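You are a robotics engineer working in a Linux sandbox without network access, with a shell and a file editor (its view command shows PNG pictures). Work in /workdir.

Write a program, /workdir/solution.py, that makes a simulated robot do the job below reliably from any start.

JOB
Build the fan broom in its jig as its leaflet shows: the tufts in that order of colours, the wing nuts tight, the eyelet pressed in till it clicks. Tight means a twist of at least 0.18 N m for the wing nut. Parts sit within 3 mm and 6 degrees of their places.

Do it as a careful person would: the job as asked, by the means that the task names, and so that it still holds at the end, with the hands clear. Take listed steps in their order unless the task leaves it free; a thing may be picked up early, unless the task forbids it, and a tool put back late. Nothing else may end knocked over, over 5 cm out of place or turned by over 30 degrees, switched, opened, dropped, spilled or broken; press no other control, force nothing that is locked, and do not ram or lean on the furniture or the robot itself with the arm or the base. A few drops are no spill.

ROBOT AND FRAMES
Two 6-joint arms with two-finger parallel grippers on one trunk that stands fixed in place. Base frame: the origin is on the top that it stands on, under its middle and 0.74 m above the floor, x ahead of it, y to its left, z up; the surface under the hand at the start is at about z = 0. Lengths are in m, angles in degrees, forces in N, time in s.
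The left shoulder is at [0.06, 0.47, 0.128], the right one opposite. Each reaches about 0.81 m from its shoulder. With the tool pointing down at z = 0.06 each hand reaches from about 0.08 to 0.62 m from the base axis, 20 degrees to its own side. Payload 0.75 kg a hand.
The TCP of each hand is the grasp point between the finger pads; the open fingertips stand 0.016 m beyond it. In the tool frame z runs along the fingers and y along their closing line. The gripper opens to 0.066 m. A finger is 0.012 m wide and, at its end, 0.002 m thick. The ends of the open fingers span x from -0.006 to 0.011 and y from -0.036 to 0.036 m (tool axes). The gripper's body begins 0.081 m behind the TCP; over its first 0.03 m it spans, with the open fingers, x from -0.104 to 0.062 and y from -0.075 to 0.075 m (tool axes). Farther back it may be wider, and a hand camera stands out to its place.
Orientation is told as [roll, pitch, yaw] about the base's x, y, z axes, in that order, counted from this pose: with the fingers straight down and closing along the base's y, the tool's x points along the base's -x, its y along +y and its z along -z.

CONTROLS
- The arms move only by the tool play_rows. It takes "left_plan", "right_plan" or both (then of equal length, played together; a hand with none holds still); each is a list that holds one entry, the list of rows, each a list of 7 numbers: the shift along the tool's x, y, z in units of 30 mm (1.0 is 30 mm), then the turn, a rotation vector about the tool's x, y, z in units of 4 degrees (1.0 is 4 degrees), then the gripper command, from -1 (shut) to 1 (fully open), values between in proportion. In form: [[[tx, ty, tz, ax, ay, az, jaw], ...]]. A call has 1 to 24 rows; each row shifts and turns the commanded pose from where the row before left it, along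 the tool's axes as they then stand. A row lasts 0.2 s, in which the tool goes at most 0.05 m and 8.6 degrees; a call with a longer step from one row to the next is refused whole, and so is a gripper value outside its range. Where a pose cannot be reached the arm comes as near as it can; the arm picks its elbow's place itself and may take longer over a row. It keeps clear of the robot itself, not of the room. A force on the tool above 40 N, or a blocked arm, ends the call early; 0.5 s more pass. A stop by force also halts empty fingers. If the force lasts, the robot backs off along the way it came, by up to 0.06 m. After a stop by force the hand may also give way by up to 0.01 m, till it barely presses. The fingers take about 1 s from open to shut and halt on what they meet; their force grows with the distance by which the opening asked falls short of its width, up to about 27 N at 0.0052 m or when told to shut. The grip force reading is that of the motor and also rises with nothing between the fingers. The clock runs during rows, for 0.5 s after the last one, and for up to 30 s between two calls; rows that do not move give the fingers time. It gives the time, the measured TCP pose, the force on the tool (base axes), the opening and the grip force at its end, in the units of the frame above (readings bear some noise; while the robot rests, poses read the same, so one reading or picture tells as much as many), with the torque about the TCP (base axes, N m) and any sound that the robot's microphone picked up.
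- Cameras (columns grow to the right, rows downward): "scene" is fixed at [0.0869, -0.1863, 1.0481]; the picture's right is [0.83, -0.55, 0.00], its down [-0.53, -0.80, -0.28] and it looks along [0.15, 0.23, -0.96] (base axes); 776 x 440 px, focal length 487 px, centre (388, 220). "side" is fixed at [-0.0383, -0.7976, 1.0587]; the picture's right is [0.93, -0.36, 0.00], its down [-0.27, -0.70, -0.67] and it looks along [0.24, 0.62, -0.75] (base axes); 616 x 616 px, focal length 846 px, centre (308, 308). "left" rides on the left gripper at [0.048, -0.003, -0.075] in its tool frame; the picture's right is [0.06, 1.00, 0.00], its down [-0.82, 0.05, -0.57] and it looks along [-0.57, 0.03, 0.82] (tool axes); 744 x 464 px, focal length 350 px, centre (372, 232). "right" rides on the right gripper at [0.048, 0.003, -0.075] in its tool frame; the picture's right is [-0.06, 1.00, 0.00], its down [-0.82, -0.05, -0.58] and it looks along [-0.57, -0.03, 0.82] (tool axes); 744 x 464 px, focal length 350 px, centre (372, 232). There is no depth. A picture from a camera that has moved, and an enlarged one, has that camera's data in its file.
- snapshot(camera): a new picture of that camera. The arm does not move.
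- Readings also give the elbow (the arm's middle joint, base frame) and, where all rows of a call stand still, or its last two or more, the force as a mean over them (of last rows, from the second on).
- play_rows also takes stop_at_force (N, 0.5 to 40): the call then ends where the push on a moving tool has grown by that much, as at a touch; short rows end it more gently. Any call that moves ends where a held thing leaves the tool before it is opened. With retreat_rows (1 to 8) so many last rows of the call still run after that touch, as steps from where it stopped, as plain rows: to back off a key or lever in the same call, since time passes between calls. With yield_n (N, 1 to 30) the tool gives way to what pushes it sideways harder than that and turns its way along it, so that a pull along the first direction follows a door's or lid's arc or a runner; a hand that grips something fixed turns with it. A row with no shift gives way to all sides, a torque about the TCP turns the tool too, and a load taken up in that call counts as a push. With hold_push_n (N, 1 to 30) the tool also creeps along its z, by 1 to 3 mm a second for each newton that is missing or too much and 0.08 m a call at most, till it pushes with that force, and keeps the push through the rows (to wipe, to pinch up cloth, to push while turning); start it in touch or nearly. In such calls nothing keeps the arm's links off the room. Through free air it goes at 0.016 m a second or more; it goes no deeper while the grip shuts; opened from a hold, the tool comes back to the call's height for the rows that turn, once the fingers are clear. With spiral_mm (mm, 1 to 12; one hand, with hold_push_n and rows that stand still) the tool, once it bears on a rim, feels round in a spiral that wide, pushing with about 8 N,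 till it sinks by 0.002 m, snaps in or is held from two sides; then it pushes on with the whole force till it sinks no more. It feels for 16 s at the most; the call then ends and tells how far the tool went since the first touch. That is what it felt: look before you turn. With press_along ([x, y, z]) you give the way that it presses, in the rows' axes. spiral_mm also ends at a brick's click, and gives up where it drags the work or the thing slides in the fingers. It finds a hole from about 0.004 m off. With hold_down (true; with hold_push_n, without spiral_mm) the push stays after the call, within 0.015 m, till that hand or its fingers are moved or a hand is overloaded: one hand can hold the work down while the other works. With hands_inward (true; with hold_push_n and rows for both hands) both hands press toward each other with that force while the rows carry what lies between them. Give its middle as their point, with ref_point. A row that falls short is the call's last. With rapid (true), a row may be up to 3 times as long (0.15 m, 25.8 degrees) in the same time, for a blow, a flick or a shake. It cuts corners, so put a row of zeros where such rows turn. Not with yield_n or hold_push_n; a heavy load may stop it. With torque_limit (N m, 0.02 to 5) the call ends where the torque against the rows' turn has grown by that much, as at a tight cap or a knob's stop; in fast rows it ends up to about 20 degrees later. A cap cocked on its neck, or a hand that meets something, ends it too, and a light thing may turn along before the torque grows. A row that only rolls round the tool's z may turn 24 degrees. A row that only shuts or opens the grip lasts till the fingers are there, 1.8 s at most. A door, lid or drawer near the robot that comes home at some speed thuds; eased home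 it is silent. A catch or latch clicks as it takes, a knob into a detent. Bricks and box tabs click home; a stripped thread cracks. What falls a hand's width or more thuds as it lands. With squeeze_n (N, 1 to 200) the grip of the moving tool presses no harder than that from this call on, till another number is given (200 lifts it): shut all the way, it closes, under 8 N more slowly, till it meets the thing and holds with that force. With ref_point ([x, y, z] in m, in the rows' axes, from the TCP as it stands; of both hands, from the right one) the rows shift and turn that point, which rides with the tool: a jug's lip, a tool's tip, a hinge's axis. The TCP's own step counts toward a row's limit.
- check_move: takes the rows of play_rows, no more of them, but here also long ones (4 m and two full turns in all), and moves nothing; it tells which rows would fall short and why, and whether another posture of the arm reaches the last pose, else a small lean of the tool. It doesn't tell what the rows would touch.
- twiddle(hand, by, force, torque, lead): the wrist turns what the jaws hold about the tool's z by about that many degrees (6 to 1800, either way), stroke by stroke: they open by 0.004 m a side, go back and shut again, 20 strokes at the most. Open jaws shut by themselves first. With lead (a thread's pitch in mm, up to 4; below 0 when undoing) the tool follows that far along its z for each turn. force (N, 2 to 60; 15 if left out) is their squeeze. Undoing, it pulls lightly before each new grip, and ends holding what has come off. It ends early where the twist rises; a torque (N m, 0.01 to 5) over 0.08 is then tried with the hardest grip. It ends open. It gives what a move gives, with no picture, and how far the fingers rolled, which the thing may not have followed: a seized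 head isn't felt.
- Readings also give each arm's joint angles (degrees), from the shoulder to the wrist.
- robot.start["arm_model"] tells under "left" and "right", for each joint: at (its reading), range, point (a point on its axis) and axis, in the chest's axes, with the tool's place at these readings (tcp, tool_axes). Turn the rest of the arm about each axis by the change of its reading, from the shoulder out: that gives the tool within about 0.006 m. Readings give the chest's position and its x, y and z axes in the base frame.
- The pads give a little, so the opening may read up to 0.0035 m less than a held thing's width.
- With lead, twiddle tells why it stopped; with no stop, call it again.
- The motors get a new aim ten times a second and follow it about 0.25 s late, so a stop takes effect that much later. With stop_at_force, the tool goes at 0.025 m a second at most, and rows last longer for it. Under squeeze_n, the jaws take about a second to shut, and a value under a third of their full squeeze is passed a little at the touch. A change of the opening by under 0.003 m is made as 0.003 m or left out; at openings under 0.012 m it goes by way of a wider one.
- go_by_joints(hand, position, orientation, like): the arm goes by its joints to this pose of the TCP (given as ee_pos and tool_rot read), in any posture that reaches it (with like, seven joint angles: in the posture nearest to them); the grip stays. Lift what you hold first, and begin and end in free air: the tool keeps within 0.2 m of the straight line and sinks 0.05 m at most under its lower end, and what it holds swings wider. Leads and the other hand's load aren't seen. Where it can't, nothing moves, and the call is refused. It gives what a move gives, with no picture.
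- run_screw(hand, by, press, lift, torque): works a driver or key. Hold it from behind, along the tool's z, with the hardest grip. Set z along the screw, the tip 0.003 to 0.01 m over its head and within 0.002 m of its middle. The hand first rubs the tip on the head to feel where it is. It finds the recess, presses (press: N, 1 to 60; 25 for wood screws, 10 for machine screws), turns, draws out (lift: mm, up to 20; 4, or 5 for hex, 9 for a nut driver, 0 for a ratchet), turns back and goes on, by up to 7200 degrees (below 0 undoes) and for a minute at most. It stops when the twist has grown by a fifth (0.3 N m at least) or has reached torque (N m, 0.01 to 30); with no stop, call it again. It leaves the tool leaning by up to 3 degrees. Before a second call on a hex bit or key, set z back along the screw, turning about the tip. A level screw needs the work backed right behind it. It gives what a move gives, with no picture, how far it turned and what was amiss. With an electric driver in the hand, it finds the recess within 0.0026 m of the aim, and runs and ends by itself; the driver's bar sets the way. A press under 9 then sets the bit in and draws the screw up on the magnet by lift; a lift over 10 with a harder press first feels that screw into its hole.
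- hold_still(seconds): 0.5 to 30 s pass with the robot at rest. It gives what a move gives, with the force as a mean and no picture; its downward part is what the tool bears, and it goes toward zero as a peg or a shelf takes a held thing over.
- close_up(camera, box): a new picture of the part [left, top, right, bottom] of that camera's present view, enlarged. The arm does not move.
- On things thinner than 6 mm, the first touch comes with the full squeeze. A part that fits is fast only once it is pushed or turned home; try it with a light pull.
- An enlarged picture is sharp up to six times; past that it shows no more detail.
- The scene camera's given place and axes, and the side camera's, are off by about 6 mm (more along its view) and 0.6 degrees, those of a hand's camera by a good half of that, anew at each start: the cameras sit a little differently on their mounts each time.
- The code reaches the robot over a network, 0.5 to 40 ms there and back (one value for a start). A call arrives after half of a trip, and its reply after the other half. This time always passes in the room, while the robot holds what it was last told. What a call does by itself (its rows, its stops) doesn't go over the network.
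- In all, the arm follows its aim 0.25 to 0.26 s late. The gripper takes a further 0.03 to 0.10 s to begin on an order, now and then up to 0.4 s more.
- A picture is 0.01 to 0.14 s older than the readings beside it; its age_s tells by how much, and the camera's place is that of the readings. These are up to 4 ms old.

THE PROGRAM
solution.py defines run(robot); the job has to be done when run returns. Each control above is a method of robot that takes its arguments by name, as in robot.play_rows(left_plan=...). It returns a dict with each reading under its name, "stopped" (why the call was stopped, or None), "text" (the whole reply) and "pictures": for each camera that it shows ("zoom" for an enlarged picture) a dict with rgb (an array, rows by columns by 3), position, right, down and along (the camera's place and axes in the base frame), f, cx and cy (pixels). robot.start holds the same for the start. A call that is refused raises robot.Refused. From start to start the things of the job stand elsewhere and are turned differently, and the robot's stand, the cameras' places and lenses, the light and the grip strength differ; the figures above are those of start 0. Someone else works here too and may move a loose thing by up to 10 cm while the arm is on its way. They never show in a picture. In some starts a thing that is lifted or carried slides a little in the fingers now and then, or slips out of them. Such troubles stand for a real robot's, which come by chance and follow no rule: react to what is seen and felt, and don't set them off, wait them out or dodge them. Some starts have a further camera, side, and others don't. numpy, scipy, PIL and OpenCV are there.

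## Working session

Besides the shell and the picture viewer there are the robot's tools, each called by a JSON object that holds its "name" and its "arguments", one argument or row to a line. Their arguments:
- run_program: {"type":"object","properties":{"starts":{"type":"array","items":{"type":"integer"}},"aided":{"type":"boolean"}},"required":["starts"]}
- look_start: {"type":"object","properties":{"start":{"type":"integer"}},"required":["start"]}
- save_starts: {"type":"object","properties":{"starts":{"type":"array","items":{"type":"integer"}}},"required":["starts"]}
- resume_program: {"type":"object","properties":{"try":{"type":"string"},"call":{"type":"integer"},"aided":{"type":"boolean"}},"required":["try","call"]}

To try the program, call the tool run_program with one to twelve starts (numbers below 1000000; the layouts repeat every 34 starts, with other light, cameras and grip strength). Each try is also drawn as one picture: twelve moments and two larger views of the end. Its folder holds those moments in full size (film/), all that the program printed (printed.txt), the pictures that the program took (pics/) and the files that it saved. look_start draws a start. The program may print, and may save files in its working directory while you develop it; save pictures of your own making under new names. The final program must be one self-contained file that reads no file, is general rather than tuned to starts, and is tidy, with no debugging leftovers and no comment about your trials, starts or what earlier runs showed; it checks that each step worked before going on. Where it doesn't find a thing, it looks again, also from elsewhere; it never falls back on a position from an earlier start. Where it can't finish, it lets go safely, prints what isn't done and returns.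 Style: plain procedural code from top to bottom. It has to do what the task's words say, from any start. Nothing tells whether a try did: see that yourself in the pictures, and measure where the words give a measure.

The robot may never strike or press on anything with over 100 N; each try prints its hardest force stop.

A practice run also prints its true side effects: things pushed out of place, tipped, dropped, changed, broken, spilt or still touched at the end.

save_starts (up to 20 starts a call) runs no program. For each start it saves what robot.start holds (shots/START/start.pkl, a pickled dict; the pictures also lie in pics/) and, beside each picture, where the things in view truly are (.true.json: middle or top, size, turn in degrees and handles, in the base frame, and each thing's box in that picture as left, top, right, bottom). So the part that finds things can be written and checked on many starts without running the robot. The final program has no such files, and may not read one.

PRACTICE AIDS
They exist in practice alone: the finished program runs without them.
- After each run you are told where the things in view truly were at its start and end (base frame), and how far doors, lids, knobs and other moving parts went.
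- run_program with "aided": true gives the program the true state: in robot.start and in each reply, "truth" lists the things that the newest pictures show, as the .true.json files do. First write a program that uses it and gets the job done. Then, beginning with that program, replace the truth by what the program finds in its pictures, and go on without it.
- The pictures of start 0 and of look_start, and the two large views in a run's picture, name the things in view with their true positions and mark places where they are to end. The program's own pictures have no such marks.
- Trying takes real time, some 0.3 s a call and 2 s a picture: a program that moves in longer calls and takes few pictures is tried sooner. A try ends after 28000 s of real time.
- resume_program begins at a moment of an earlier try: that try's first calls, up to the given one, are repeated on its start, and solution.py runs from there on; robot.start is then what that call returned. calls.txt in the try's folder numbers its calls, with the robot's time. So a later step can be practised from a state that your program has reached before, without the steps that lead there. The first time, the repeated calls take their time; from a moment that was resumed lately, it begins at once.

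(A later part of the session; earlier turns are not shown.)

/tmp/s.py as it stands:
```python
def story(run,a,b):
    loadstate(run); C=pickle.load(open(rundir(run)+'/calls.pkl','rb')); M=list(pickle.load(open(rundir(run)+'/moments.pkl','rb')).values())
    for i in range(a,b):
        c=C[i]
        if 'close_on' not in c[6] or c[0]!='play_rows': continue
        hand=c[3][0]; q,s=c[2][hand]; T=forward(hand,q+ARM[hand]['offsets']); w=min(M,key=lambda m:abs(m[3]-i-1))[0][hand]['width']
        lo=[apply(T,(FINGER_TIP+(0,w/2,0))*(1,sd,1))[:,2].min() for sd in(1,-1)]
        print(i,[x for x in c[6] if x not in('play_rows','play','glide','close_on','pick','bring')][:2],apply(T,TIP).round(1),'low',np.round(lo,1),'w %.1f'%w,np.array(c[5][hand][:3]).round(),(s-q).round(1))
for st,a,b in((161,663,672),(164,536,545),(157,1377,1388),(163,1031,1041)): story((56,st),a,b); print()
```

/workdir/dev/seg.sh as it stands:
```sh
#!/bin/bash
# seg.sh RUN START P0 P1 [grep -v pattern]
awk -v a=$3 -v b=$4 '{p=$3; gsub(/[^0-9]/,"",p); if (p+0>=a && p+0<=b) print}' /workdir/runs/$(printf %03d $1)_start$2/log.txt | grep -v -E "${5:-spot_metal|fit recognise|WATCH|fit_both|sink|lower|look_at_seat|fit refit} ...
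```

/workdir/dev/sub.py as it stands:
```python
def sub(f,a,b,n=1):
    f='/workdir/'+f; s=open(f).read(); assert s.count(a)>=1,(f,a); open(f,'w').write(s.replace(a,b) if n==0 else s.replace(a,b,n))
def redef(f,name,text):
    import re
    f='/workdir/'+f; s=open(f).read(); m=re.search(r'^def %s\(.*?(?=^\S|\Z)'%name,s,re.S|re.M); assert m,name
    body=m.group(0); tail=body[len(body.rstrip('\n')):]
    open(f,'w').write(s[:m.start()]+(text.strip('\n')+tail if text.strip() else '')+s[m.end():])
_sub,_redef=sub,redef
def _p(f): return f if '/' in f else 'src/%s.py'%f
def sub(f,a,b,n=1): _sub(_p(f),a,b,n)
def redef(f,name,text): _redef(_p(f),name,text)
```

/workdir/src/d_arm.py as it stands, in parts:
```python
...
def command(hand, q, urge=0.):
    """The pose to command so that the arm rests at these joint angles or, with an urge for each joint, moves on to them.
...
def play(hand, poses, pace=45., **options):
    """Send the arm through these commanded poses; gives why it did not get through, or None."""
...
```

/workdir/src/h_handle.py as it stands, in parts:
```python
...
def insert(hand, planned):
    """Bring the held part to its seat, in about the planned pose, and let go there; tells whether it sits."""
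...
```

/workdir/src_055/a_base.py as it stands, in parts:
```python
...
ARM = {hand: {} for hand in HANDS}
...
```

```bash
cd /workdir; cat > /tmp/e5.py <<'E'
import sys; sys.path.insert(0,'/workdir/dev')
from sub import sub, redef
redef('d_arm','relax','''
def relax(hand, weight=0.):
    """Stay in place without pressing on anything, or with so small a share of the shoulder's friction as just keeps a touch."""
    play(hand, [command(hand, ARM[hand]['q'], np.array([0, weight, 0, 0, 0, 0]))])
''')
sub('h_handle','''    else:
        relax(hand)
''','''    relax(hand, .3 * hold['touches'])
''')
E
python3 /tmp/e5.py; W=150 dev/seg.sh 56 171 100 150 'spot_metal|fit_both|bring|sink|scan|WATCH|fit |lower|look_at|held|travel|try_seat|insert|STOP' | head -40; cd dev; COLS=4 S=.47 python3 show.py 56 171 110 127 138 140
```

```text
[1167 p102] check_seat True [-0. -0.9 0.8 0. 0.1 0.2] [([335, 45, 39], -90.0, 0, [0.034, 0.043])]
[1167 p102] RESULT clamp drops 0 76 s ok
[1167 p102] plan ===== washer ([462, -201, 13], 0, 0) right seat w22/34 lean 15,15 cost 0 cpu 2.1
[1171 p103] recognise washer 1.43 [ 462. -201. 13.]
[1171 p103] find_again ([464, -200, 13], -15, 0)
[1182 p105] pick True width 19.6
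[1184 p105] DROPPED TROUBLE drop washer at [ 129. -161. 67.]
[1192 p107] recognise washer 1.49 [ 465. -203. 9.]
[1192 p107] search True [('washer', ([465, -204, 7], -2, 1))]
[1200 p109] inspect ([464, -201, 13], -1, 0) [0. 0. 1.] [('err', [2, -1, 0], -85.0, 0)] cpu 6.1
[1200 p109] plan ===== washer ([464, -201, 13], -1, 0) right seat w22/34 lean 15,15 cost 0
[1204 p110] recognise washer 1.38 [ 464. -201. 13.]
[1204 p110] find_again ([464, -201, 13], 180, 0)
[1217 p112] pick True width 20.9
[1219 p112] DROPPED TROUBLE drop washer at [ 124. -113. 70.]
[1227 p114] recognise washer 1.25 [ 469. -165. 9.]
[1229 p115] recognise washer 1.62 [ 465. -107. 9.]
[1239 p120] recognise washer 0.60 [ 461. -243. 9.]
[1247 p123] recognise washer 1.36 [ 473. -161. 9.]
[1249 p124] recognise washer 1.57 [ 467. -103. 9.]
[1249 p124] search True [('washer', ([465, -106, 13], -2, 0))] cpu 6.8
[1257 p126] inspect ([462, -106, 13], -3, 0) [0. 0. 1.] [('err', [2, -1, 0], -90.0, 0)] cpu 3.9
[1257 p126] plan ===== washer ([462, -106, 13], -3, 0) right seat w22/34 lean 15,15 cost 0
[1261 p127] recognise washer 1.62 [ 462. -106. 13.]
[1261 p127] find_again ([462, -107, 13], 45, 0)
[1272 p128] pick TROUBLE the fingers missed the washer
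[1272 p128] plan ===== washer ([462, -107, 13], 45, 0) right seat w22/34 lean 24,24 cost 0
[1277 p129] recognise washer 1.78 [ 462. -107. 13.]
[1277 p129] find_again ([462, -107, 13], 150, 0)
[1288 p131] pick True width 20.0
[1296 p134] find_mark [0. 0.]
[1318 p138] check_seat True [ 1.3 -0.2 0.8 0. 0.3 0.1] [([417, 35, 44], -63.0, 0, [0.043, 0.046])]
[1318 p138] RESULT washer drops 2 171 s ok
[1318 p138] plan ===== washer ([461, -107, 13], 0, 0) right seat w22/34 lean 7,7 cost 0 cpu 2.3
[1322 p139] find_again TROUBLE the washer was not where it had been seen
[1322 p139] pick TROUBLE the washer was not where it had been seen
[1328 p141] recognise washer 1.34 [ 463. -159. 9.]
```

View /workdir/viz/show.png

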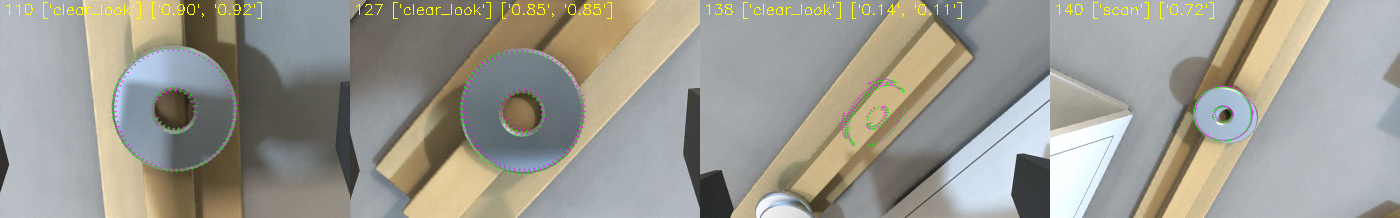

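```bash
cd /workdir; wc -l src/*.py; cat dev/build.py
```

```text
    83 src/a_base.py
   116 src/b_models.py
   207 src/c_vision.py
   362 src/d_arm.py
   225 src/e_calib.py
   383 src/f_search.py
   196 src/g_plan.py
   429 src/h_handle.py
   280 src/i_finish.py
  2281 total
import sys,glob
# usage: build.py final | build.py dev | build.py EXPFILE
src=''.join(open(f).read() for f in sorted(glob.glob('/workdir/src/[a-z]_*.py')))
a=sys.argv[1]
if a!='final':
    src+=open('/workdir/dev/hook.py').read()
    if a!='dev': src+=open(a).read()
    src+='''
_run=run
def run(robot):
    try: _run(robot)
    except Cap: print('capped')
    finally: dump()
'''
open('/workdir/solution.py','w').write(src.rstrip('\n')+'\n')
compile(src,'solution.py','exec'); print('built',src.count('\n'),'lines')
```

```bash
cd /workdir; cat src/a_base.py src/b_models.py
```

```text
"""Builds the fan broom in its jig. Lengths are in mm, angles in degrees, poses are 4 x 4 matrices."""
import itertools

import cv2
import numpy as np
from numpy.linalg import inv, norm
from scipy.optimize import least_squares
from scipy.spatial import ConvexHull
from scipy.spatial.transform import Rotation

HANDS = ('left', 'right')
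ARM = {hand: {} for hand in HANDS}
CAMERA = {}
ROOM = {}
PARTS = []


class Trouble(Exception):
    """A step that did not work."""


# ---------------------------------------------------------------- geometry

def shift(x=0., y=0., z=0.):
    pose = np.eye(4)
    pose[:3, 3] = x, y, z
    return pose


def turn(axis, angle):
    i, j = {'x': (1, 2), 'y': (2, 0), 'z': (0, 1)}[axis]
    pose = np.eye(4)
    pose[i, i] = pose[j, j] = np.cos(np.radians(angle))
    pose[j, i] = np.sin(np.radians(angle))
    pose[i, j] = -pose[j, i]
    return pose


def twist(vector):
    """The pose for three shifts and a rotation vector."""
    pose = shift(*vector[:3])
    pose[:3, :3] = cv2.Rodrigues(np.radians(np.array(vector[3:], float)))[0]
    return pose


def untwist(pose):
    return np.r_[pose[:3, 3], Rotation.from_matrix(pose[:3, :3]).as_rotvec(degrees=True)]


def apply(pose, points):
    return np.asarray(points, float) @ pose[:3, :3].T + pose[:3, 3]


def flat(x, y, yaw, z=0.):
    return shift(x, y, z) @ turn('z', yaw)


def heading(pose):
    return np.degrees(np.arctan2(pose[1, 0], pose[0, 0]))


def lean(pose):
    return np.degrees(np.arccos(min(1., abs(pose[2, 2]))))


def wrap(angle, period=360.):
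    return (angle + period / 2) % period - period / 2


def apart(first, second):
    return norm(first[:2, 3] - second[:2, 3])


def polar(radius, angle):
    """A point of the fan; the angle counts from its middle line."""
    return radius * np.sin(np.radians(angle)), radius * np.cos(np.radians(angle))


def pointing(yaw, pitch=0., roll=0.):
    """The tool pointing down; a positive pitch leans it away from its camera."""
    return turn('z', yaw) @ turn('y', pitch) @ turn('x', roll) @ turn('y', 180)


# ---------------------------------------------------------------- shapes of the things

TABLE, WOOD, BROWN, RED, YELLOW, GREEN, BLUE, STRAW, STEEL, HUB, HOLE, DULL, UNSURE = range(13)
TINTS = np.array([(0, 0, 0), (.17, .36, 0), (.38, .25, 0), (.68, .06, 0), (.07, .72, 0), (-.34, .66, 0), (-.35, -.47, 0),
                  (.11, .19, 0), (0, -.03, 0), (0, -.03, 0), (.38, .25, 0), (.2, .2, 0), (0, 0, 0)])
PLATE = [(35, -110), (125.4, 59.8), (164, 169.3), (65, 242.2)]
PLATE += [(-x, y) for x, y in PLATE[::-1]]
STUDS = [polar(112, 47.7), (0, 83), polar(112, -47.7)]
STUD_TOP, CLAMP_TOP, FAN_TOP, HANDLE_TOP = 55., 42.7, 33.7, 30.
EYE_HOLE = (0, -85)
SLOT_PITCH, SLOT_END = 12, 94.3
WING = [(5, 1), (8, 1), (16, 8), (18, 16), (15, 20.15), (8.9, 18.1), (5, 9.1)]


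def prism(outline, bottom, top):
    return np.array([(x, y, z) for z in (bottom, top) for x, y in outline], float)


def circle(radius, middle=(0, 0), corners=16):
    return np.array([polar(radius, angle) for angle in np.arange(corners) * 360 / corners]) + middle


def block(x0, x1, y0, y1, bottom, top):
    return prism([(x0, y0), (x1, y0), (x1, y1), (x0, y1)], bottom, top)


def lathed(profile, middle=(0, 0), corners=16):
    """A round body from (radius, height) pairs."""
    return np.array([(x, y, z) for radius, z in profile for x, y in circle(radius, middle, corners)])


def arc(inner, outer, half, bottom, top, pieces):
    angles = np.linspace(-half, half, pieces + 1)
    return [prism([polar(inner, a), polar(outer, a), polar(outer, b), polar(inner, b)], bottom, top)
            for a, b in zip(angles, angles[1:])]


def ring(inner, outer, bottom, top, chamfer):
    """A ring with chamfered rims, in convex pieces."""
    section = [point for r, s in ((inner, 1), (outer, -1)) for z, t in ((bottom, 1), (top, -1))
               for point in ((r + s * chamfer, z), (r, z + t * chamfer))]
    return [np.array([(*polar(r, angle + side), z) for r, z in section for side in (0, 15)]) for angle in range(0, 360, 15)]


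def make_model(solids, spacing, backdrop=TABLE, rough=0.):
    """Faces and evenly spaced edge points of a list of convex (corners, material) solids with so rough a surface."""
    planes, points, tangents, owners = [], [], [], []
    for corners, material in solids:
        hull = ConvexHull(corners)
        planes.append(hull.equations[np.unique(hull.equations.round(3) + 0., axis=0, return_index=True)[1]])
        for face, neighbours in enumerate(hull.neighbors if material != UNSURE else []):
            for k, other in enumerate(neighbours):
                if other > face and hull.equations[face, :3] @ hull.equations[other, :3] < .9999:
                    start, end = corners[np.delete(hull.simplices[face], k)]
                    count = max(1, round(norm(end - start) / spacing))
                    points += [start + (end - start) * (i + .5) / count for i in range(count)]
                    tangents += [(end - start) / norm(end - start)] * count
                    owners += [material] * count
    return dict(planes=np.vstack(planes).astype(np.float32), firsts=np.cumsum([0] + [len(p) for p in planes[:-1]]),
                materials=np.array([material for _, material in solids]), points=np.array(points),
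                tangents=np.array(tangents), owners=np.array(owners), corners=np.vstack([corners for corners, _ in solids]),
                backdrop=backdrop, rough=rough)


def slot_wall(slot, side, radius):
    return apply(turn('z', -slot * SLOT_PITCH), [8.5 * side, np.sqrt(radius ** 2 - 8.5 ** 2), 0])[:2]


def stud_solid(foot, middle=(0, 0), corners=12):
    return lathed([(2.95, foot), (2.95, STUD_TOP - 1.5), (2, STUD_TOP)], middle, corners)


def jig_solids():
    stock = arc(73, SLOT_END, 54.2, 12, 33.5, 12) + arc(93.5, 130.1, 54.2, 12, 20, 12)
    stock += [block(-13, 13, -70, 76, 12, HANDLE_TOP), block(-15, 15, -100, -70, 12, HANDLE_TOP)]
    stock += [prism([slot_wall(k, 1, 93.5), slot_wall(k, 1, 129.4), slot_wall(k + 1, -1, 129.4),
                     slot_wall(k + 1, -1, 93.5)], 12, 32) for k in range(-3, 3)]
    wood = [prism(PLATE, 0, 12), block(-14.8, 14.8, -110, -100.5, 12, 23.5)] + arc(200.5, 215.6, 43.1, 12, 20.4, 10)
    pins = []
    for side in (-1, 1):
        stock.append(prism([slot_wall(3 * side, side, 93.5), slot_wall(3 * side, side, 129.3), polar(130.1, 45 * side),
                            polar(130.1, 54.2 * side), polar(93.5, 54.2 * side)], 12, 33.5))
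        wood += [block(14 * side, 27.8 * side, y - 12.3, y + 12.3, 12, 23.5) for y in (22.1, -47.9)]
        pins += [prism(circle(4.4, (x * side, y), 12), 12, top) for x, y, top in ((70.1, 19.8, 13), (102.7, 88.9, 24))]
    beside = [block(121, 129, -205, -35, 0, 12), block(113, 137, -205, -35, 0, 3), block(25, 65, -195, -155, 0, 18)]
    studs, hole = [stud_solid(FAN_TOP, stud) for stud in STUDS], [prism(circle(6.5, EYE_HOLE, 24), 13, HANDLE_TOP + .02)]
    groups = (stock, BROWN), (studs, STEEL), (hole, HOLE), (wood, WOOD), (pins, HUB), (beside, UNSURE)
    return [(solid, material) for group, material in groups for solid in group]


def tuft_solids(colour):
    """A tuft along y, from its butt at the origin."""
    along_y = turn('x', -90)
    straw = np.vstack([lathed([(6.5, 75)], corners=8), lathed([(1, 170)], corners=8) * (19, 7, 1)])
    return [(apply(along_y, lathed([(6.8, 2.3), (6.8, 59.7)])), colour),
            (apply(along_y, lathed([(5.2, 0), (5.6, 75)])), DULL), (apply(along_y, straw), UNSURE)]


def clamp_solids():
    holes = [prism(circle(3.75, stud), -.02, 9.02) for stud in STUDS]
    return [(s, RED) for s in arc(73, 129, 54, 0, 9, 24)] + [(s, DULL) for s in holes]


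def washer_solids():
    return [(s, STEEL) for s in ring(3.5, 11, 0, 2.6, .5)]


def nut_solids():
    wing = np.array([(x, y, z) for x, z in WING for y in (-1.75, 1.75)])
    return [(wing, STEEL), (wing * (-1, 1, 1), STEEL)] + [(s, HUB) for s in ring(3.35, 7, 0, 9.1, .5)]


def eyelet_solids():
    shank = [lathed([(5.1, 0), (6.4, 2.1), (6.4, 12)], corners=24)]
    return [(s, STEEL) for s in ring(4, 11.5, 12, 21, .5)] + [(s, HUB) for s in shank]
```

```bash
cd /workdir; cat src/c_vision.py
```

```text
# ---------------------------------------------------------------- pictures and edge fitting

CREASED = (STEEL, HUB, WOOD, BROWN)
LOOSE = ((WOOD, HUB), (RED, DULL))


def given_pose(raw):
    """The camera's pose as the robot tells it."""
    pose = shift(*np.array(raw['position']) * 1000)
    pose[:3, :3] = Rotation.from_matrix(np.array([raw['right'], raw['down'], raw['along']]).T).as_matrix()
    return pose


def lens_of(camera, raw):
    """A picture's camera data, without its colours."""
    return dict(camera=camera, f=raw['f'], centre=np.array([raw['cx'], raw['cy']]),
                free=np.ones(np.shape(raw['rgb'])[:2], np.uint8))


def white_balance(raw):
    """The gains that make the plain surfaces in a picture grey."""
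    rgb = np.asarray(raw['rgb'], np.float32)[::4, ::4].reshape(-1, 3)
    tint = tint_of(rgb)
    plain = tint[(np.abs(tint).max(1) < .25) & (rgb.min(1) > 60)]
    cast = np.median(plain, 0) if len(plain) > 500 else np.zeros(2)
    return np.exp([-cast[0], 0, cast[1]]).astype(np.float32)


def tint_of(rgb):
    """Red against green and green against blue, which shade hardly changes."""
    return -np.diff(np.log(rgb + 12), axis=-1)


def project(pic, points, pose=np.eye(4)):
    seen = apply(inv(pic['pose']) @ pose, points)
    return pic['f'] * seen[..., :2] / np.maximum(seen[..., 2:], 1) + pic['centre'], seen[..., 2]


def sample(image, pixels, border=cv2.BORDER_REPLICATE):
    pixels = (pixels - .5).astype(np.float32)
    return cv2.remap(image, pixels[..., 0], pixels[..., 1], cv2.INTER_LINEAR, borderMode=border)


def is_framed(pic, pixels):
    return (pixels > 3).all(-1) & (pixels < np.subtract(pic['free'].shape[::-1], 3)).all(-1)


def in_view(pic, pixels):
    inside = is_framed(pic, pixels)
    u, v = np.moveaxis(np.where(inside[..., None], pixels, 0).astype(int), -1, 0)
    return inside & (pic['free'][v, u] > 0)


def top_view(pic, area, height, cell):
    """The level plane at this height over (x0, x1, y0, y1): colours, what is in view, and each cell's place."""
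    x, y = np.meshgrid(np.arange(area[0], area[1], cell), np.arange(area[2], area[3], cell))
    places = np.stack([x, y, np.full(x.shape, height)], -1)
    pixels, depth = project(pic, places)
    seen = in_view(pic, pixels) & (depth > 20)
    coarse = cell * pic['f'] / np.median(depth[seen]) if seen.any() else 1
    rgb = cv2.GaussianBlur(pic['rgb'], (0, 0), .4 * coarse) if coarse > 1.3 else pic['rgb']
    return sample(rgb, np.clip(pixels, -9, 9999)), seen, places


def first_hit(model, pic, pose, pixels):
    """Material, depth and surface normal of the model at these pixels."""
    camera, planes, breaks = inv(pose) @ pic['pose'], model['planes'], model['firsts'][1:]
    rays = np.float32(camera[:3, :3] @ np.c_[(pixels - pic['centre']) / pic['f'], np.ones(len(pixels))].T)
    heights = np.float32(planes @ camera[:, 3] + 1e-6)
    nearness = (planes[:, :3] / -heights[:, None]) @ rays
    hits = np.zeros((len(breaks) + 2, len(pixels)), np.float32)
    for hit, solid, front in zip(hits[1:], np.split(nearness, breaks), np.split(heights > 0, breaks)):
        if front.any():
            enter = solid[front].min(0)
            hit[:] = enter * (enter > solid[~front].max(0, initial=0))
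    nearest, material = hits.max(0), np.r_[model['backdrop'], model['materials']][hits.argmax(0)]
    face = planes[(nearness == nearest).argmax(0), :3]
    return material, 1 / np.maximum(nearest, 1e-9), face * np.isin(material, CREASED)[:, None]


def differ(first, second, crease):
    """Whether two hits lie on other materials, or on either side of a crease in metal."""
    return (first[0] != second[0]) | (norm(first[2] - second[2], axis=1) > crease)


def outline(model, pic, pose):
    """The numbers of the model's visible edge points, with their normals and steps of tint."""
    pixels, depth = project(pic, model['points'], pose)
    along = project(pic, model['points'] + .1 * model['tangents'], pose)[0] - pixels
    length = norm(along, axis=1)
    keep = np.flatnonzero((depth > 20) & in_view(pic, pixels) & (length * depth > .035 * pic['f']))
    normals = along[keep, ::-1] * (1, -1) / length[keep, None]
    if not len(keep):
        return keep, normals, normals
    crease = .7 if pic['f'] > 7 * depth[keep].mean() else .95
    before, after = (first_hit(model, pic, pose, pixels[keep] + normals * s) for s in (-.05, .05))
    good = differ(before, after, crease) & (before[0] != UNSURE) & (after[0] != UNSURE)
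    good &= np.abs(np.minimum(before[1], after[1]) - depth[keep]) < 1.2
    for near, s in ((before, -2.5), (after, 2.5)):
        if good.any():
            beside = first_hit(model, pic, pose, (pixels[keep] + normals * s)[good])
            good[good] = ~differ([a[good] for a in near], beside, crease)
    return keep[good], normals[good], (TINTS[after[0]] - TINTS[before[0]])[good]


def find_edges(pic, pixels, normals, steps, reach):
    """How far along each normal the picture has its edge, and whether it has one."""
    offsets = np.arange(-reach - 4, reach + 4.1, .5)
    line = pixels[:, None] + normals[:, None] * offsets[:, None]
    across = (normals[:, ::-1] * (1, -1))[:, None]
    profile = np.mean([sample(pic['rgb'], line + across * s) for s in (-1.5, -.5, .5, 1.5)], 0)
    slope = np.pad(norm(profile[:, 2:] - profile[:, :-2], axis=2), ((0, 0), (1, 1)))
    size = norm(steps, axis=1)
    colours = np.dstack([tint_of(profile), np.log(profile[..., 1] + 12)])
    summed = np.cumsum((colours * (steps / np.maximum(size, .01)[:, None] ** 2)[:, None]).sum(2), 1)
    j = np.arange(8, len(offsets) - 8)
    tinted = np.minimum((summed[:, j + 6] - summed[:, j + 1] - summed[:, j - 2] + summed[:, j - 7]) / 5, 1)
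    plain = slope[:, j] / (slope[:, j] + 12)
    strength = np.where((size > .1)[:, None], tinted, plain)
    best = (strength * np.exp(-.5 * (offsets[j] / (.9 * reach)) ** 2)).argmax(1)
    rows = np.arange(len(best))[:, None]
    found = strength[rows[:, 0], best] > .3
    peak = j[best] - 3 + slope[rows, j[best, None] + np.arange(-3, 4)].argmax(1)
    weights = slope[rows, peak[:, None] + np.arange(-2, 3)] ** 2
    return offsets[peak] + .5 * weights @ np.arange(-2, 3) / (weights.sum(1) + 1e-6), found


def fit_model(model, pic, guess, doubt, reaches, frame=None, edges=outline, play=()):
    """Move the model onto the picture's edges, held to the guess by its doubt along and about the frame's axes.

    With a play, and doubts for it, the jig's plate and the clamp may also move against the stock, each in x, y and yaw.
    Gives the pose, the share of the outline that fits, the number of fitting points, the spread left and the play.
    """
    frame = guess if frame is None else frame
    start, doubt, rest = np.r_[np.zeros(6), play], np.array(doubt, float), inv(frame) @ guess
    move, grain = start, max(1., model['rough'] * pic['f'] / norm(pic['pose'][:3, 3] - frame[:3, 3]))
    for reach in (max(3, int(reach / grain)) for reach in reaches):
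        shown, normals, steps = edges(model, pic, frame @ twist(move[:6]) @ rest)

        def placed(vector):
            points = model['points'][shown]
            for materials, loose in zip(LOOSE, vector[6:].reshape(-1, 3)):
                points = np.where(np.isin(model['owners'][shown, None], materials), apply(flat(*loose), points), points)
            return project(pic, points, frame @ twist(vector[:6]) @ rest)[0]

        pixels = placed(move)
        offsets, found = find_edges(pic, pixels, normals * grain, steps, reach) if len(shown) else (0, np.zeros(0, bool))
        if found.sum() < 8:
            return guess, 0., 0, doubt, play

        def misfit(vector):
            return (((placed(vector) - pixels) * normals).sum(1) / grain - offsets)[found]

        for k in range(6):
            error = misfit(move)
            slopes = np.array([(misfit(move + e * 1e-3) - error) * 1e3 for e in np.eye(len(move))]).T
            scale = max(.5, reach / 2 * .6 ** k)
            weights = 1 / (1 + (error / scale) ** 2) / (2 * scale) ** 2
            stiffness = slopes.T @ (slopes * weights[:, None]) + np.diag(doubt ** -2)
            move = move - np.linalg.solve(stiffness, slopes.T @ (weights * error) + (move - start) / doubt ** 2)
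    fitting = int((np.abs(misfit(move)) < 1).sum())
    return frame @ twist(move[:6]) @ rest, fitting / len(shown), fitting, np.sqrt(np.diag(inv(stiffness))), move[6:]


def best_matches(layers, stencil, yaws):
    """For each cell, the best correlation of the layers with the stencil of each yaw, and that yaw."""
    best, best_yaw = np.full(layers[0].shape, -np.inf, np.float32), np.zeros(layers[0].shape)
    for yaw in yaws:
        score = sum(cv2.filter2D(np.float32(layer), -1, np.float32(kernel), borderType=cv2.BORDER_CONSTANT)
                    for layer, kernel in zip(layers, stencil(yaw)))
        best_yaw[score > best] = yaw
        best = np.maximum(best, score)
    return best, best_yaw


def paint(solids, pose, radius, cell):
    """The footprint of convex solids in a square of cells about the origin."""
    half = int(radius / cell)
    image = np.zeros((2 * half + 1, 2 * half + 1), np.uint8)
    for corners in solids:
        cells = (apply(pose, corners)[:, :2] / cell + half) * 16
        cv2.fillConvexPoly(image, cv2.convexHull(cells.round().astype(np.int32)), 1, shift=4)
    return image.astype(np.float32)


def likeness(rgb, material, width=.11):
    return np.exp(-.5 * (norm(tint_of(rgb) - TINTS[material, :2], axis=-1) / width) ** 2)


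def spot_jig(pic, area, yaws):
    """The jig's rough pose from its two wood colours, and how much of it matches."""
    rgb, seen, places = top_view(pic, area, 20, 4)
    wood, brown = likeness(rgb, WOOD) * seen, likeness(rgb, BROWN) * seen
    stock = [corners for corners, material in jig_solids() if material == BROWN]
    plate = [prism(PLATE, 0, 1)]

    def stencil(yaw):
        pose = turn('z', yaw) @ shift(0, -80)
        inner, whole = paint(stock, pose, 230, 4), paint(plate, pose, 230, 4)
        around = cv2.dilate(whole, np.ones((13, 13))) - whole
        return (whole - 3 * inner - around) / whole.sum(), (3 * inner - .5 * whole - .5 * around) / whole.sum()

    score, yaw = best_matches((wood, brown), stencil, yaws)
    cell = np.unravel_index(score.argmax(), score.shape)
    return flat(*places[cell][:2], yaw[cell]) @ shift(0, -80), score[cell]
```

```bash
cd /workdir; cat src/d_arm.py
```

```text
# ---------------------------------------------------------------- the arms

SIGN = {'left': -1, 'right': 1}
JOINT_LOW = np.array([-170, -95, 30, -150, 12, -172])
JOINT_HIGH = np.array([170, 66, 160, 150, 121, 172])
FRICTION = np.array([.12, .1, .35, .15, .2, .25])
FINE = np.array([.025, .03, .08, .1, .1, .3])
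FULL_OPEN = 66.
HOVER = 28.
TIP = np.array([3.7, 0, 15.2])
BODY = np.array([(0, y, -100, 22) for y in (-55, -28, 0, 28, 55)] + [(0, 0, z, 35) for z in (-130, -165, -200)]
                + [(50, 0, -78, 14), (30, 0, -88, 12), (-80, 0, -108, 27), (-50, 0, -120, 18)])
FINGER_TIP = block(-1.26, 8.75, -.1, 1.58, 15.22, 15.22)[:4]
FINGER_NECK = block(-14, 15.7, 3.46, 17.34, -20, -20)[:4]
FINGER_ROOT = block(-23, 20, 5, 33, -62, -27)
FINGER = np.vstack([FINGER_TIP + (FINGER_NECK - FINGER_TIP) * share for share in np.linspace(0, 1, 12) ** 1.3] + [FINGER_ROOT])
FINGER = np.vstack(np.linspace(FINGER[::2], FINGER[1::2], 5))


def shoulder(hand):
    return np.array([60., -470. * SIGN[hand], 128.])


def links(hand, q):
    """Poses of the elbow, the wrist and the tool at these joint angles."""
    s = SIGN[hand]
    elbow = shift(*shoulder(hand)) @ turn('z', s * q[0]) @ turn('y', q[1]) @ shift(60, 0, 300)
    wrist = elbow @ turn('y', q[2]) @ shift(z=300)
    return elbow, wrist, wrist @ turn('z', s * q[3]) @ turn('y', q[4]) @ turn('z', s * q[5]) @ shift(z=199.7)


def forward(hand, q):
    return links(hand, q)[2]


def inverse(hand, pose):
    s, wrist = SIGN[hand], apply(pose, [0, 0, -199.7]) - shoulder(hand)
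    reach, upper = norm(wrist), np.hypot(60, 300)
    bearing, drop = np.degrees([np.arctan2(wrist[1], wrist[0]), np.arccos(wrist[2] / reach)])
    at_shoulder, at_wrist = (np.degrees(np.arccos(np.clip((a * a + reach * reach - b * b) / (2 * a * reach), -1, 1)))
                             for a, b in ((upper, 300), (300, upper)))
    q1 = drop - at_shoulder - np.degrees(np.arctan2(60, 300))
    rest = (turn('z', bearing) @ turn('y', drop + at_wrist)).T @ pose
    return np.array([s * bearing, q1, drop + at_wrist - q1, s * np.degrees(np.arctan2(rest[1, 2], rest[0, 2])),
                     np.degrees(np.arccos(np.clip(rest[2, 2], -1, 1))), s * np.degrees(np.arctan2(rest[2, 1], -rest[2, 0]))])


def tool(hand):
    """Where the tool truly is."""
    return forward(hand, ARM[hand]['q'] + ARM[hand]['offsets'])


def joints_for(hand, pose):
    """The joint readings at which the tool truly has this pose, or None if it is out of reach."""
    true = inverse(hand, pose)
    q = true - ARM[hand]['offsets']
    return q if min(true[2], q[2]) > JOINT_LOW[2] and (q > JOINT_LOW).all() and (q < JOINT_HIGH).all() else None


def command(hand, q, urge=0.):
    """The pose to command so that the arm rests at these joint angles or, with an urge for each joint, moves on to them.

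    The joints sag and have friction; at the shoulder both grow with the wrist's distance.
    """
    reach = norm(links(hand, q)[1][:2, 3] - shoulder(hand)[:2]) / 1000
    return forward(hand, q + (0, .13 - 2.65 * reach, -.5, 0, 0, 0) + urge * (FRICTION + (0, 1.4 * reach, 0, 0, 0, 0)))


def within_reach(hand, poses):
    """The first of these poses that the arm reaches."""
    for pose in poses:
        if joints_for(hand, pose) is not None:
            return pose
    raise Trouble('a pose is out of reach')


def read_pose(reply, hand):
    pose = shift(*np.array(reply[hand + '_ee_pos']) * 1000)
    pose[:3, :3] = Rotation.from_euler('xyz', reply[hand + '_tool_rot'], degrees=True).as_matrix()
    return pose @ turn('y', 180)


def call(control, **arguments):
    """One call of the robot; its readings are noted."""
    robot = ROOM['robot']
    try:
        reply = getattr(robot, control)(**arguments)
    except robot.Refused as refusal:
        raise Trouble(f'{control} was refused: {refusal}')
    ROOM['heard'] += ''.join(line for line in reply.get('text', '').splitlines() if line.startswith('heard'))
    for hand in HANDS:
        if hand + '_ee_pos' in reply:
            ARM[hand].update(q=inverse(hand, read_pose(reply, hand)), width=reply[hand + '_gripper_width'] * 1000,
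                             joints=reply[hand + '_joint angles'])
    return reply


def play(hand, poses, pace=45., **options):
    """Send the arm through these commanded poses; gives why it did not get through, or None."""
    arm, rows = ARM[hand], []
    for pose in poses:
        step = untwist(inv(arm['sent']) @ pose)
        count = int(max(1, np.ceil(norm(step[:3]) / pace), np.ceil(norm(step[3:]) / 8.4)))
        for k in range(count):
            along = apply(twist([0, 0, 0, *(-step[3:] * k / count)]), step[:3])
            rows.append(row(hand, np.r_[along, step[3:]] / count))
        arm['sent'] = pose
    return play_rows(hand, rows, **options)


def row(hand, step):
    return [*map(float, step[:3] / 30), *map(float, step[3:] / 4), ARM[hand]['jaw'] / 33 - 1]


def play_rows(hand, rows, **options):
    """Play rows that end at the pose noted as sent; gives why the arm did not get there, or None."""
    arm, reason = ARM[hand], None
    for first in range(0, len(rows), 24):
        reply = call('play_rows', **{hand + '_plan': [rows[first:first + 24]]}, **options)
        reason = reply['stopped'] or next((key for key in reply if key.startswith(hand + ' hand out of reach')), None)
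        if reason:
            break
    miss = untwist(inv(arm['sent']) @ command(hand, arm['q']))
    if reason or norm(miss[:3]) > 25 or norm(miss[3:]) > 6:
        resync(hand)
    return reason


def resync(hand):
    """Tell the arm its commanded pose outright, so that rows count from a known one."""
    for height in (0, 4, 12):
        pose = ARM[hand]['sent'] = shift(z=height) @ command(hand, ARM[hand]['q'])
        angles = Rotation.from_matrix((pose @ turn('y', 180))[:3, :3]).as_euler('xyz', degrees=True)
        try:
            call('go_by_joints', hand=hand, position=(pose[:3, 3] / 1000).tolist(), orientation=angles.tolist(),
                 like=list(ARM[hand]['joints']))
            return
        except Trouble:
            continue


def glide(hand, path, pace=45., urge=1., **options):
    """Run through joint angles, leading each joint by its sag and its friction."""
    poses, last = [], ARM[hand]['q']
    for q in path:
        poses.append(command(hand, q, urge * np.clip((q - last) / FINE, -1, 1)))
        last = q
    return play(hand, poses, pace, **options)


def between(hand, start, end, pace=45.):
    """Joint angles from start to end, about a row apart."""
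    poses = [forward(hand, start + (end - start) * share) for share in np.linspace(0, 1, 7)]
    steps = np.array([untwist(inv(a) @ b) for a, b in zip(poses, poses[1:])])
    count = int(6 * max(norm(steps[:, :3], axis=1).max() / pace, norm(steps[:, 3:], axis=1).max() / 8.4) * 1.1) + 1
    return [start + (end - start) * (k + 1) / count for k in range(count)]


def straight(hand, start, goal, pace):
    """Joint angles along the straight way between two true poses, or None if some are out of reach."""
    step = untwist(inv(start) @ goal)
    count = int(max(norm(step[:3]) / pace, norm(step[3:]) / 7)) + 1
    path = [joints_for(hand, start @ twist(step * (k + 1) / count)) for k in range(count)]
    return None if any(q is None for q in path) else path


def slide(hand, goal, pace=20., **options):
    path = straight(hand, tool(hand), goal, pace)
    if path is None:
        raise Trouble('a pose is out of reach')
    return glide(hand, path, **options)


def settle(hand, goal, tolerance, tries=8):
    """Nudge the joints till the fingertips are at the goal."""
    aim, urge = joints_for(hand, goal), np.ones(6)
    for _ in range(tries if aim is not None else 0):
        miss = apply(tool(hand), TIP) - apply(goal, TIP)
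        if norm(miss[:2]) < tolerance and abs(miss[2]) < tolerance + .3:
            return True
        before = ARM[hand]['q']
        glide(hand, [aim], urge=urge)
        stuck = np.abs(ARM[hand]['q'] - before) < .3 * np.abs(aim - before) - FINE / 2
        urge = np.where(stuck, np.minimum(urge + .3, 2.2), 1)
    return False


def go(hand, goal, pace, tolerance):
    slide(hand, goal, pace)
    settle(hand, goal, tolerance)


def touch_down(hand, goal):
    """Go down to a pose and a little beyond it, till something stops the fingers."""
    before = np.inf
    for depth in (1, 3, 5, 7):
        slide(hand, shift(z=-depth) @ goal)
        height = apply(tool(hand), TIP)[2]
        if before - height < 1:
            break
        before = height


def relax(hand, weight=0.):
    """Stay in place without pressing on anything, or with so small a share of the shoulder's friction as just keeps a touch."""
    play(hand, [command(hand, ARM[hand]['q'], np.array([0, weight, 0, 0, 0, 0]))])


def jaws(hand, width, **options):
    ARM[hand]['jaw'] = float(width)
    return play(hand, [ARM[hand]['sent']], **options)


def roll(hand, angle, step=24., **options):
    """Turn the wrist alone, clockwise as seen from above; gives the reason of a stop, or None."""
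    count = int(np.ceil(abs(angle) / step))
    ARM[hand]['sent'] = ARM[hand]['sent'] @ turn('z', angle)
    return play_rows(hand, [row(hand, np.array([0, 0, 0, 0, 0, angle / count]))] * count, **options)


def faces(corners):
    return np.unique(ConvexHull(corners).equations.round(4), axis=0)


def beyond(planes, points):
    """How far each point lies outside each face."""
    return points @ planes[:, :3].T + planes[:, 3]


def gaps(solids, points):
    """About how far each point is from each of some convex solids, given by their faces."""
    firsts = np.cumsum([0] + [len(solid) for solid in solids[:-1]])
    return np.maximum.reduceat(beyond(np.vstack(solids), points), firsts, axis=1)


def distance(solids, points):
    return gaps(solids, points).min(1)


def finger_points(width):
    side = np.c_[FINGER + (0, width / 2, 0), np.zeros(len(FINGER))]
    return np.vstack([side, side * (1, -1, 1, 1)])


def clearance(hand, q, solids, points):
    """The least room between the solids and the arm with these (x, y, z, radius) points on its tool."""
    elbow, wrist, pose = links(hand, q + ARM[hand]['offsets'])
    forearm = np.linspace(elbow[:3, 3], wrist[:3, 3], 6)
    spine = np.vstack([forearm, apply(elbow, [(-60, 0, 0)])])
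    return (distance(solids, np.vstack([apply(pose, points[:, :3]), spine])) - np.r_[points[:, 3], [30] * 6, 45]).min()


def bulk(hand):
    """The gripper and what it holds, as points on the tool."""
    return np.vstack([BODY, finger_points(max(ARM[hand]['jaw'], ARM[hand]['width'])), ARM[hand]['load']])


def inward(hand, pose):
    """The level direction from a pose to the arm's shoulder."""
    return np.r_[shoulder(hand)[:2] - pose[:2, 3], 0] / norm(shoulder(hand)[:2] - pose[:2, 3])


def raised(hand, pose):
    """Joint angles up from the pose till all is above the work: straight up as far as the reach and the room allow."""
    points, path = bulk(hand), []
    while (distance(ROOM['low'], apply(pose, points[:, :3])) - points[:, 3]).min() < 22 and len(path) < 12:
        steps = [(way, shift(*(inward(hand, pose) * way + (0, 0, 15))) @ pose) for way in (0, 6, 12, 20, -6, -12, -20)]
        steps = [(way, higher, joints_for(hand, higher)) for way, higher in steps if joints_for(hand, higher) is not None]
        if not steps:
            break
        _, pose, q = min(steps, key=lambda step: abs(step[0]) / 4 - min(clearance(hand, step[2], ROOM['tall'], points), 6))
        path.append(q)
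    return path


def stand_off(pose):
    """Where the tool comes from and goes back to when it works at this pose."""
    return shift(z=HOVER) @ pose @ shift(z=-20)


def tucked(hand, q):
    """The arm drawn in at the same bearing and wrist roll."""
    return np.array([q[0], -18., 104., 0., 94., q[5]])


def lifted(hand, q, height):
    """The arm with its tool higher by so much, and drawn in as far as that needs."""
    pose = forward(hand, q + ARM[hand]['offsets'])
    higher = (joints_for(hand, shift(*(inward(hand, pose) * way + (0, 0, height))) @ pose) for way in (0, 15, 30, 60))
    return next((joints for joints in higher if joints is not None), tucked(hand, q))


def travel(hand, goal, tries=2):
    """Go up, over and down to a true pose, by the lowest route that keeps clear of the room."""
    end = joints_for(hand, within_reach(hand, [goal]))
    up, down = [ARM[hand]['q']] + raised(hand, tool(hand)), raised(hand, goal)[::-1] + [end]
    other = HANDS[hand == 'left']
    solids = ROOM['tall'] + ROOM['low'] + [faces(arm_hull(other))]
    ends, routes = (up[-1], down[0]), []
    drawn_in = [tucked(hand, q) for q in ends]
    for via in ([], *([lifted(hand, q, height) for q in ends] for height in (20, 45)), drawn_in[:1], drawn_in[1:], drawn_in):
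        stops = [up[-1]] + via + [down[0]]
        route = [q for a, b in zip(stops, stops[1:]) for q in between(hand, a, b)]
        room = [clearance(hand, q, solids, bulk(hand)) for q in [up[-1]] + route]
        routes.append((min(room) - min(room[0], room[-1], 18), route))
        if routes[-1][0] > -3:
            break
    reason = glide(hand, up[1:] + max(routes, key=lambda r: r[0])[1] + down[1:])
    if reason and tries > 1 and 'out of reach' in reason:
        return travel(hand, goal, tries - 1)
    if reason:
        raise Trouble(f'the {hand} arm did not get there: {reason}')
    resync(hand)


def is_allowed(hand, q):
    """Whether the robot lets the arm take this posture; near its own body it has to be asked."""
    if clearance(hand, q, ROOM['body'], np.vstack([BODY, finger_points(FULL_OPEN)])) > 18:
        return True
    stops = [ARM[hand]['q'], tucked(hand, ARM[hand]['q']), tucked(hand, q), lifted(hand, q, 90), q]
    poses = [ARM[hand]['sent']] + [forward(hand, a + (b - a) * k / 4) for a, b in zip(stops, stops[1:]) for k in range(1, 5)]
    rows = [row(hand, untwist(inv(a) @ b)) for a, b in zip(poses, poses[1:])]
    return 'fall short' not in call('check_move', **{hand + '_plan': [rows]})['text']


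def arm_hull(hand):
    elbow, wrist, pose = links(hand, ARM[hand]['q'])
    spine = np.vstack([shoulder(hand), elbow[:3, 3], wrist[:3, 3], apply(pose, bulk(hand)[:, :3])])
    return (spine[:, None] + 30 * np.vstack([np.eye(3), -np.eye(3)])).reshape(-1, 3)


def is_parked(hand):
    return np.abs(ARM[hand]['q'] - tucked(hand, np.zeros(6))).max() < 8


def park(hand):
    """Draw the arm in at its own side of the table."""
    if not is_parked(hand):
        travel(hand, forward(hand, tucked(hand, np.zeros(6)) + ARM[hand]['offsets']))


def lay_out_room():
    """The fixed things as convex solids: the tall ones, and what lies low on the table."""
    jig, leaflet = ROOM['jig'], ROOM['jig'] @ ROOM['leaflet']
    mast = [lathed([(50, 0), (50, 45)]), lathed([(34, 0), (34, 95)]),
            np.vstack([lathed([(20, 90)]), lathed([(30, 700)], (-100, 0))])]
    bases = [lathed([(r, 0), (r, z)], shoulder(hand)[:2], 8) for hand in HANDS for r, z in ((108, 15), (70, 150))]
    stand = [(x, y, z) for y in (-212, 212) for x, z in ((-2, 0), (-2, 8), (150, 270), (195, 0))]
    walls = [apply(jig, block(-900, 900, 718, 1000, -10, 900)), apply(leaflet, block(200, 400, -1000, 1000, -10, 900))]
    other_work = apply(jig, block(-170, 250, -900, -560, 0, 110))
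    ROOM['tall'] = [faces(solid) for solid in mast + bases + walls + [apply(leaflet, stand), other_work]]
    ROOM['body'] = [faces(solid) for solid in mast + [lathed([(132, 0), (96, 175)], shoulder(hand)[:2]) for hand in HANDS]]
    ROOM['fittings'] = [faces(apply(jig, corners)) for corners, _ in jig_solids()]
    ROOM['low'] = [faces(block(-900, 1500, -1500, 1500, -100, 25)), faces(apply(jig, prism(PLATE, 0, 42))),
                   faces(apply(jig, block(-108, 108, 45, 130, 0, 66)))]


def take_turn(hand):
    """Only one arm is out over the table at a time."""
    park(HANDS[hand == 'left'])
```

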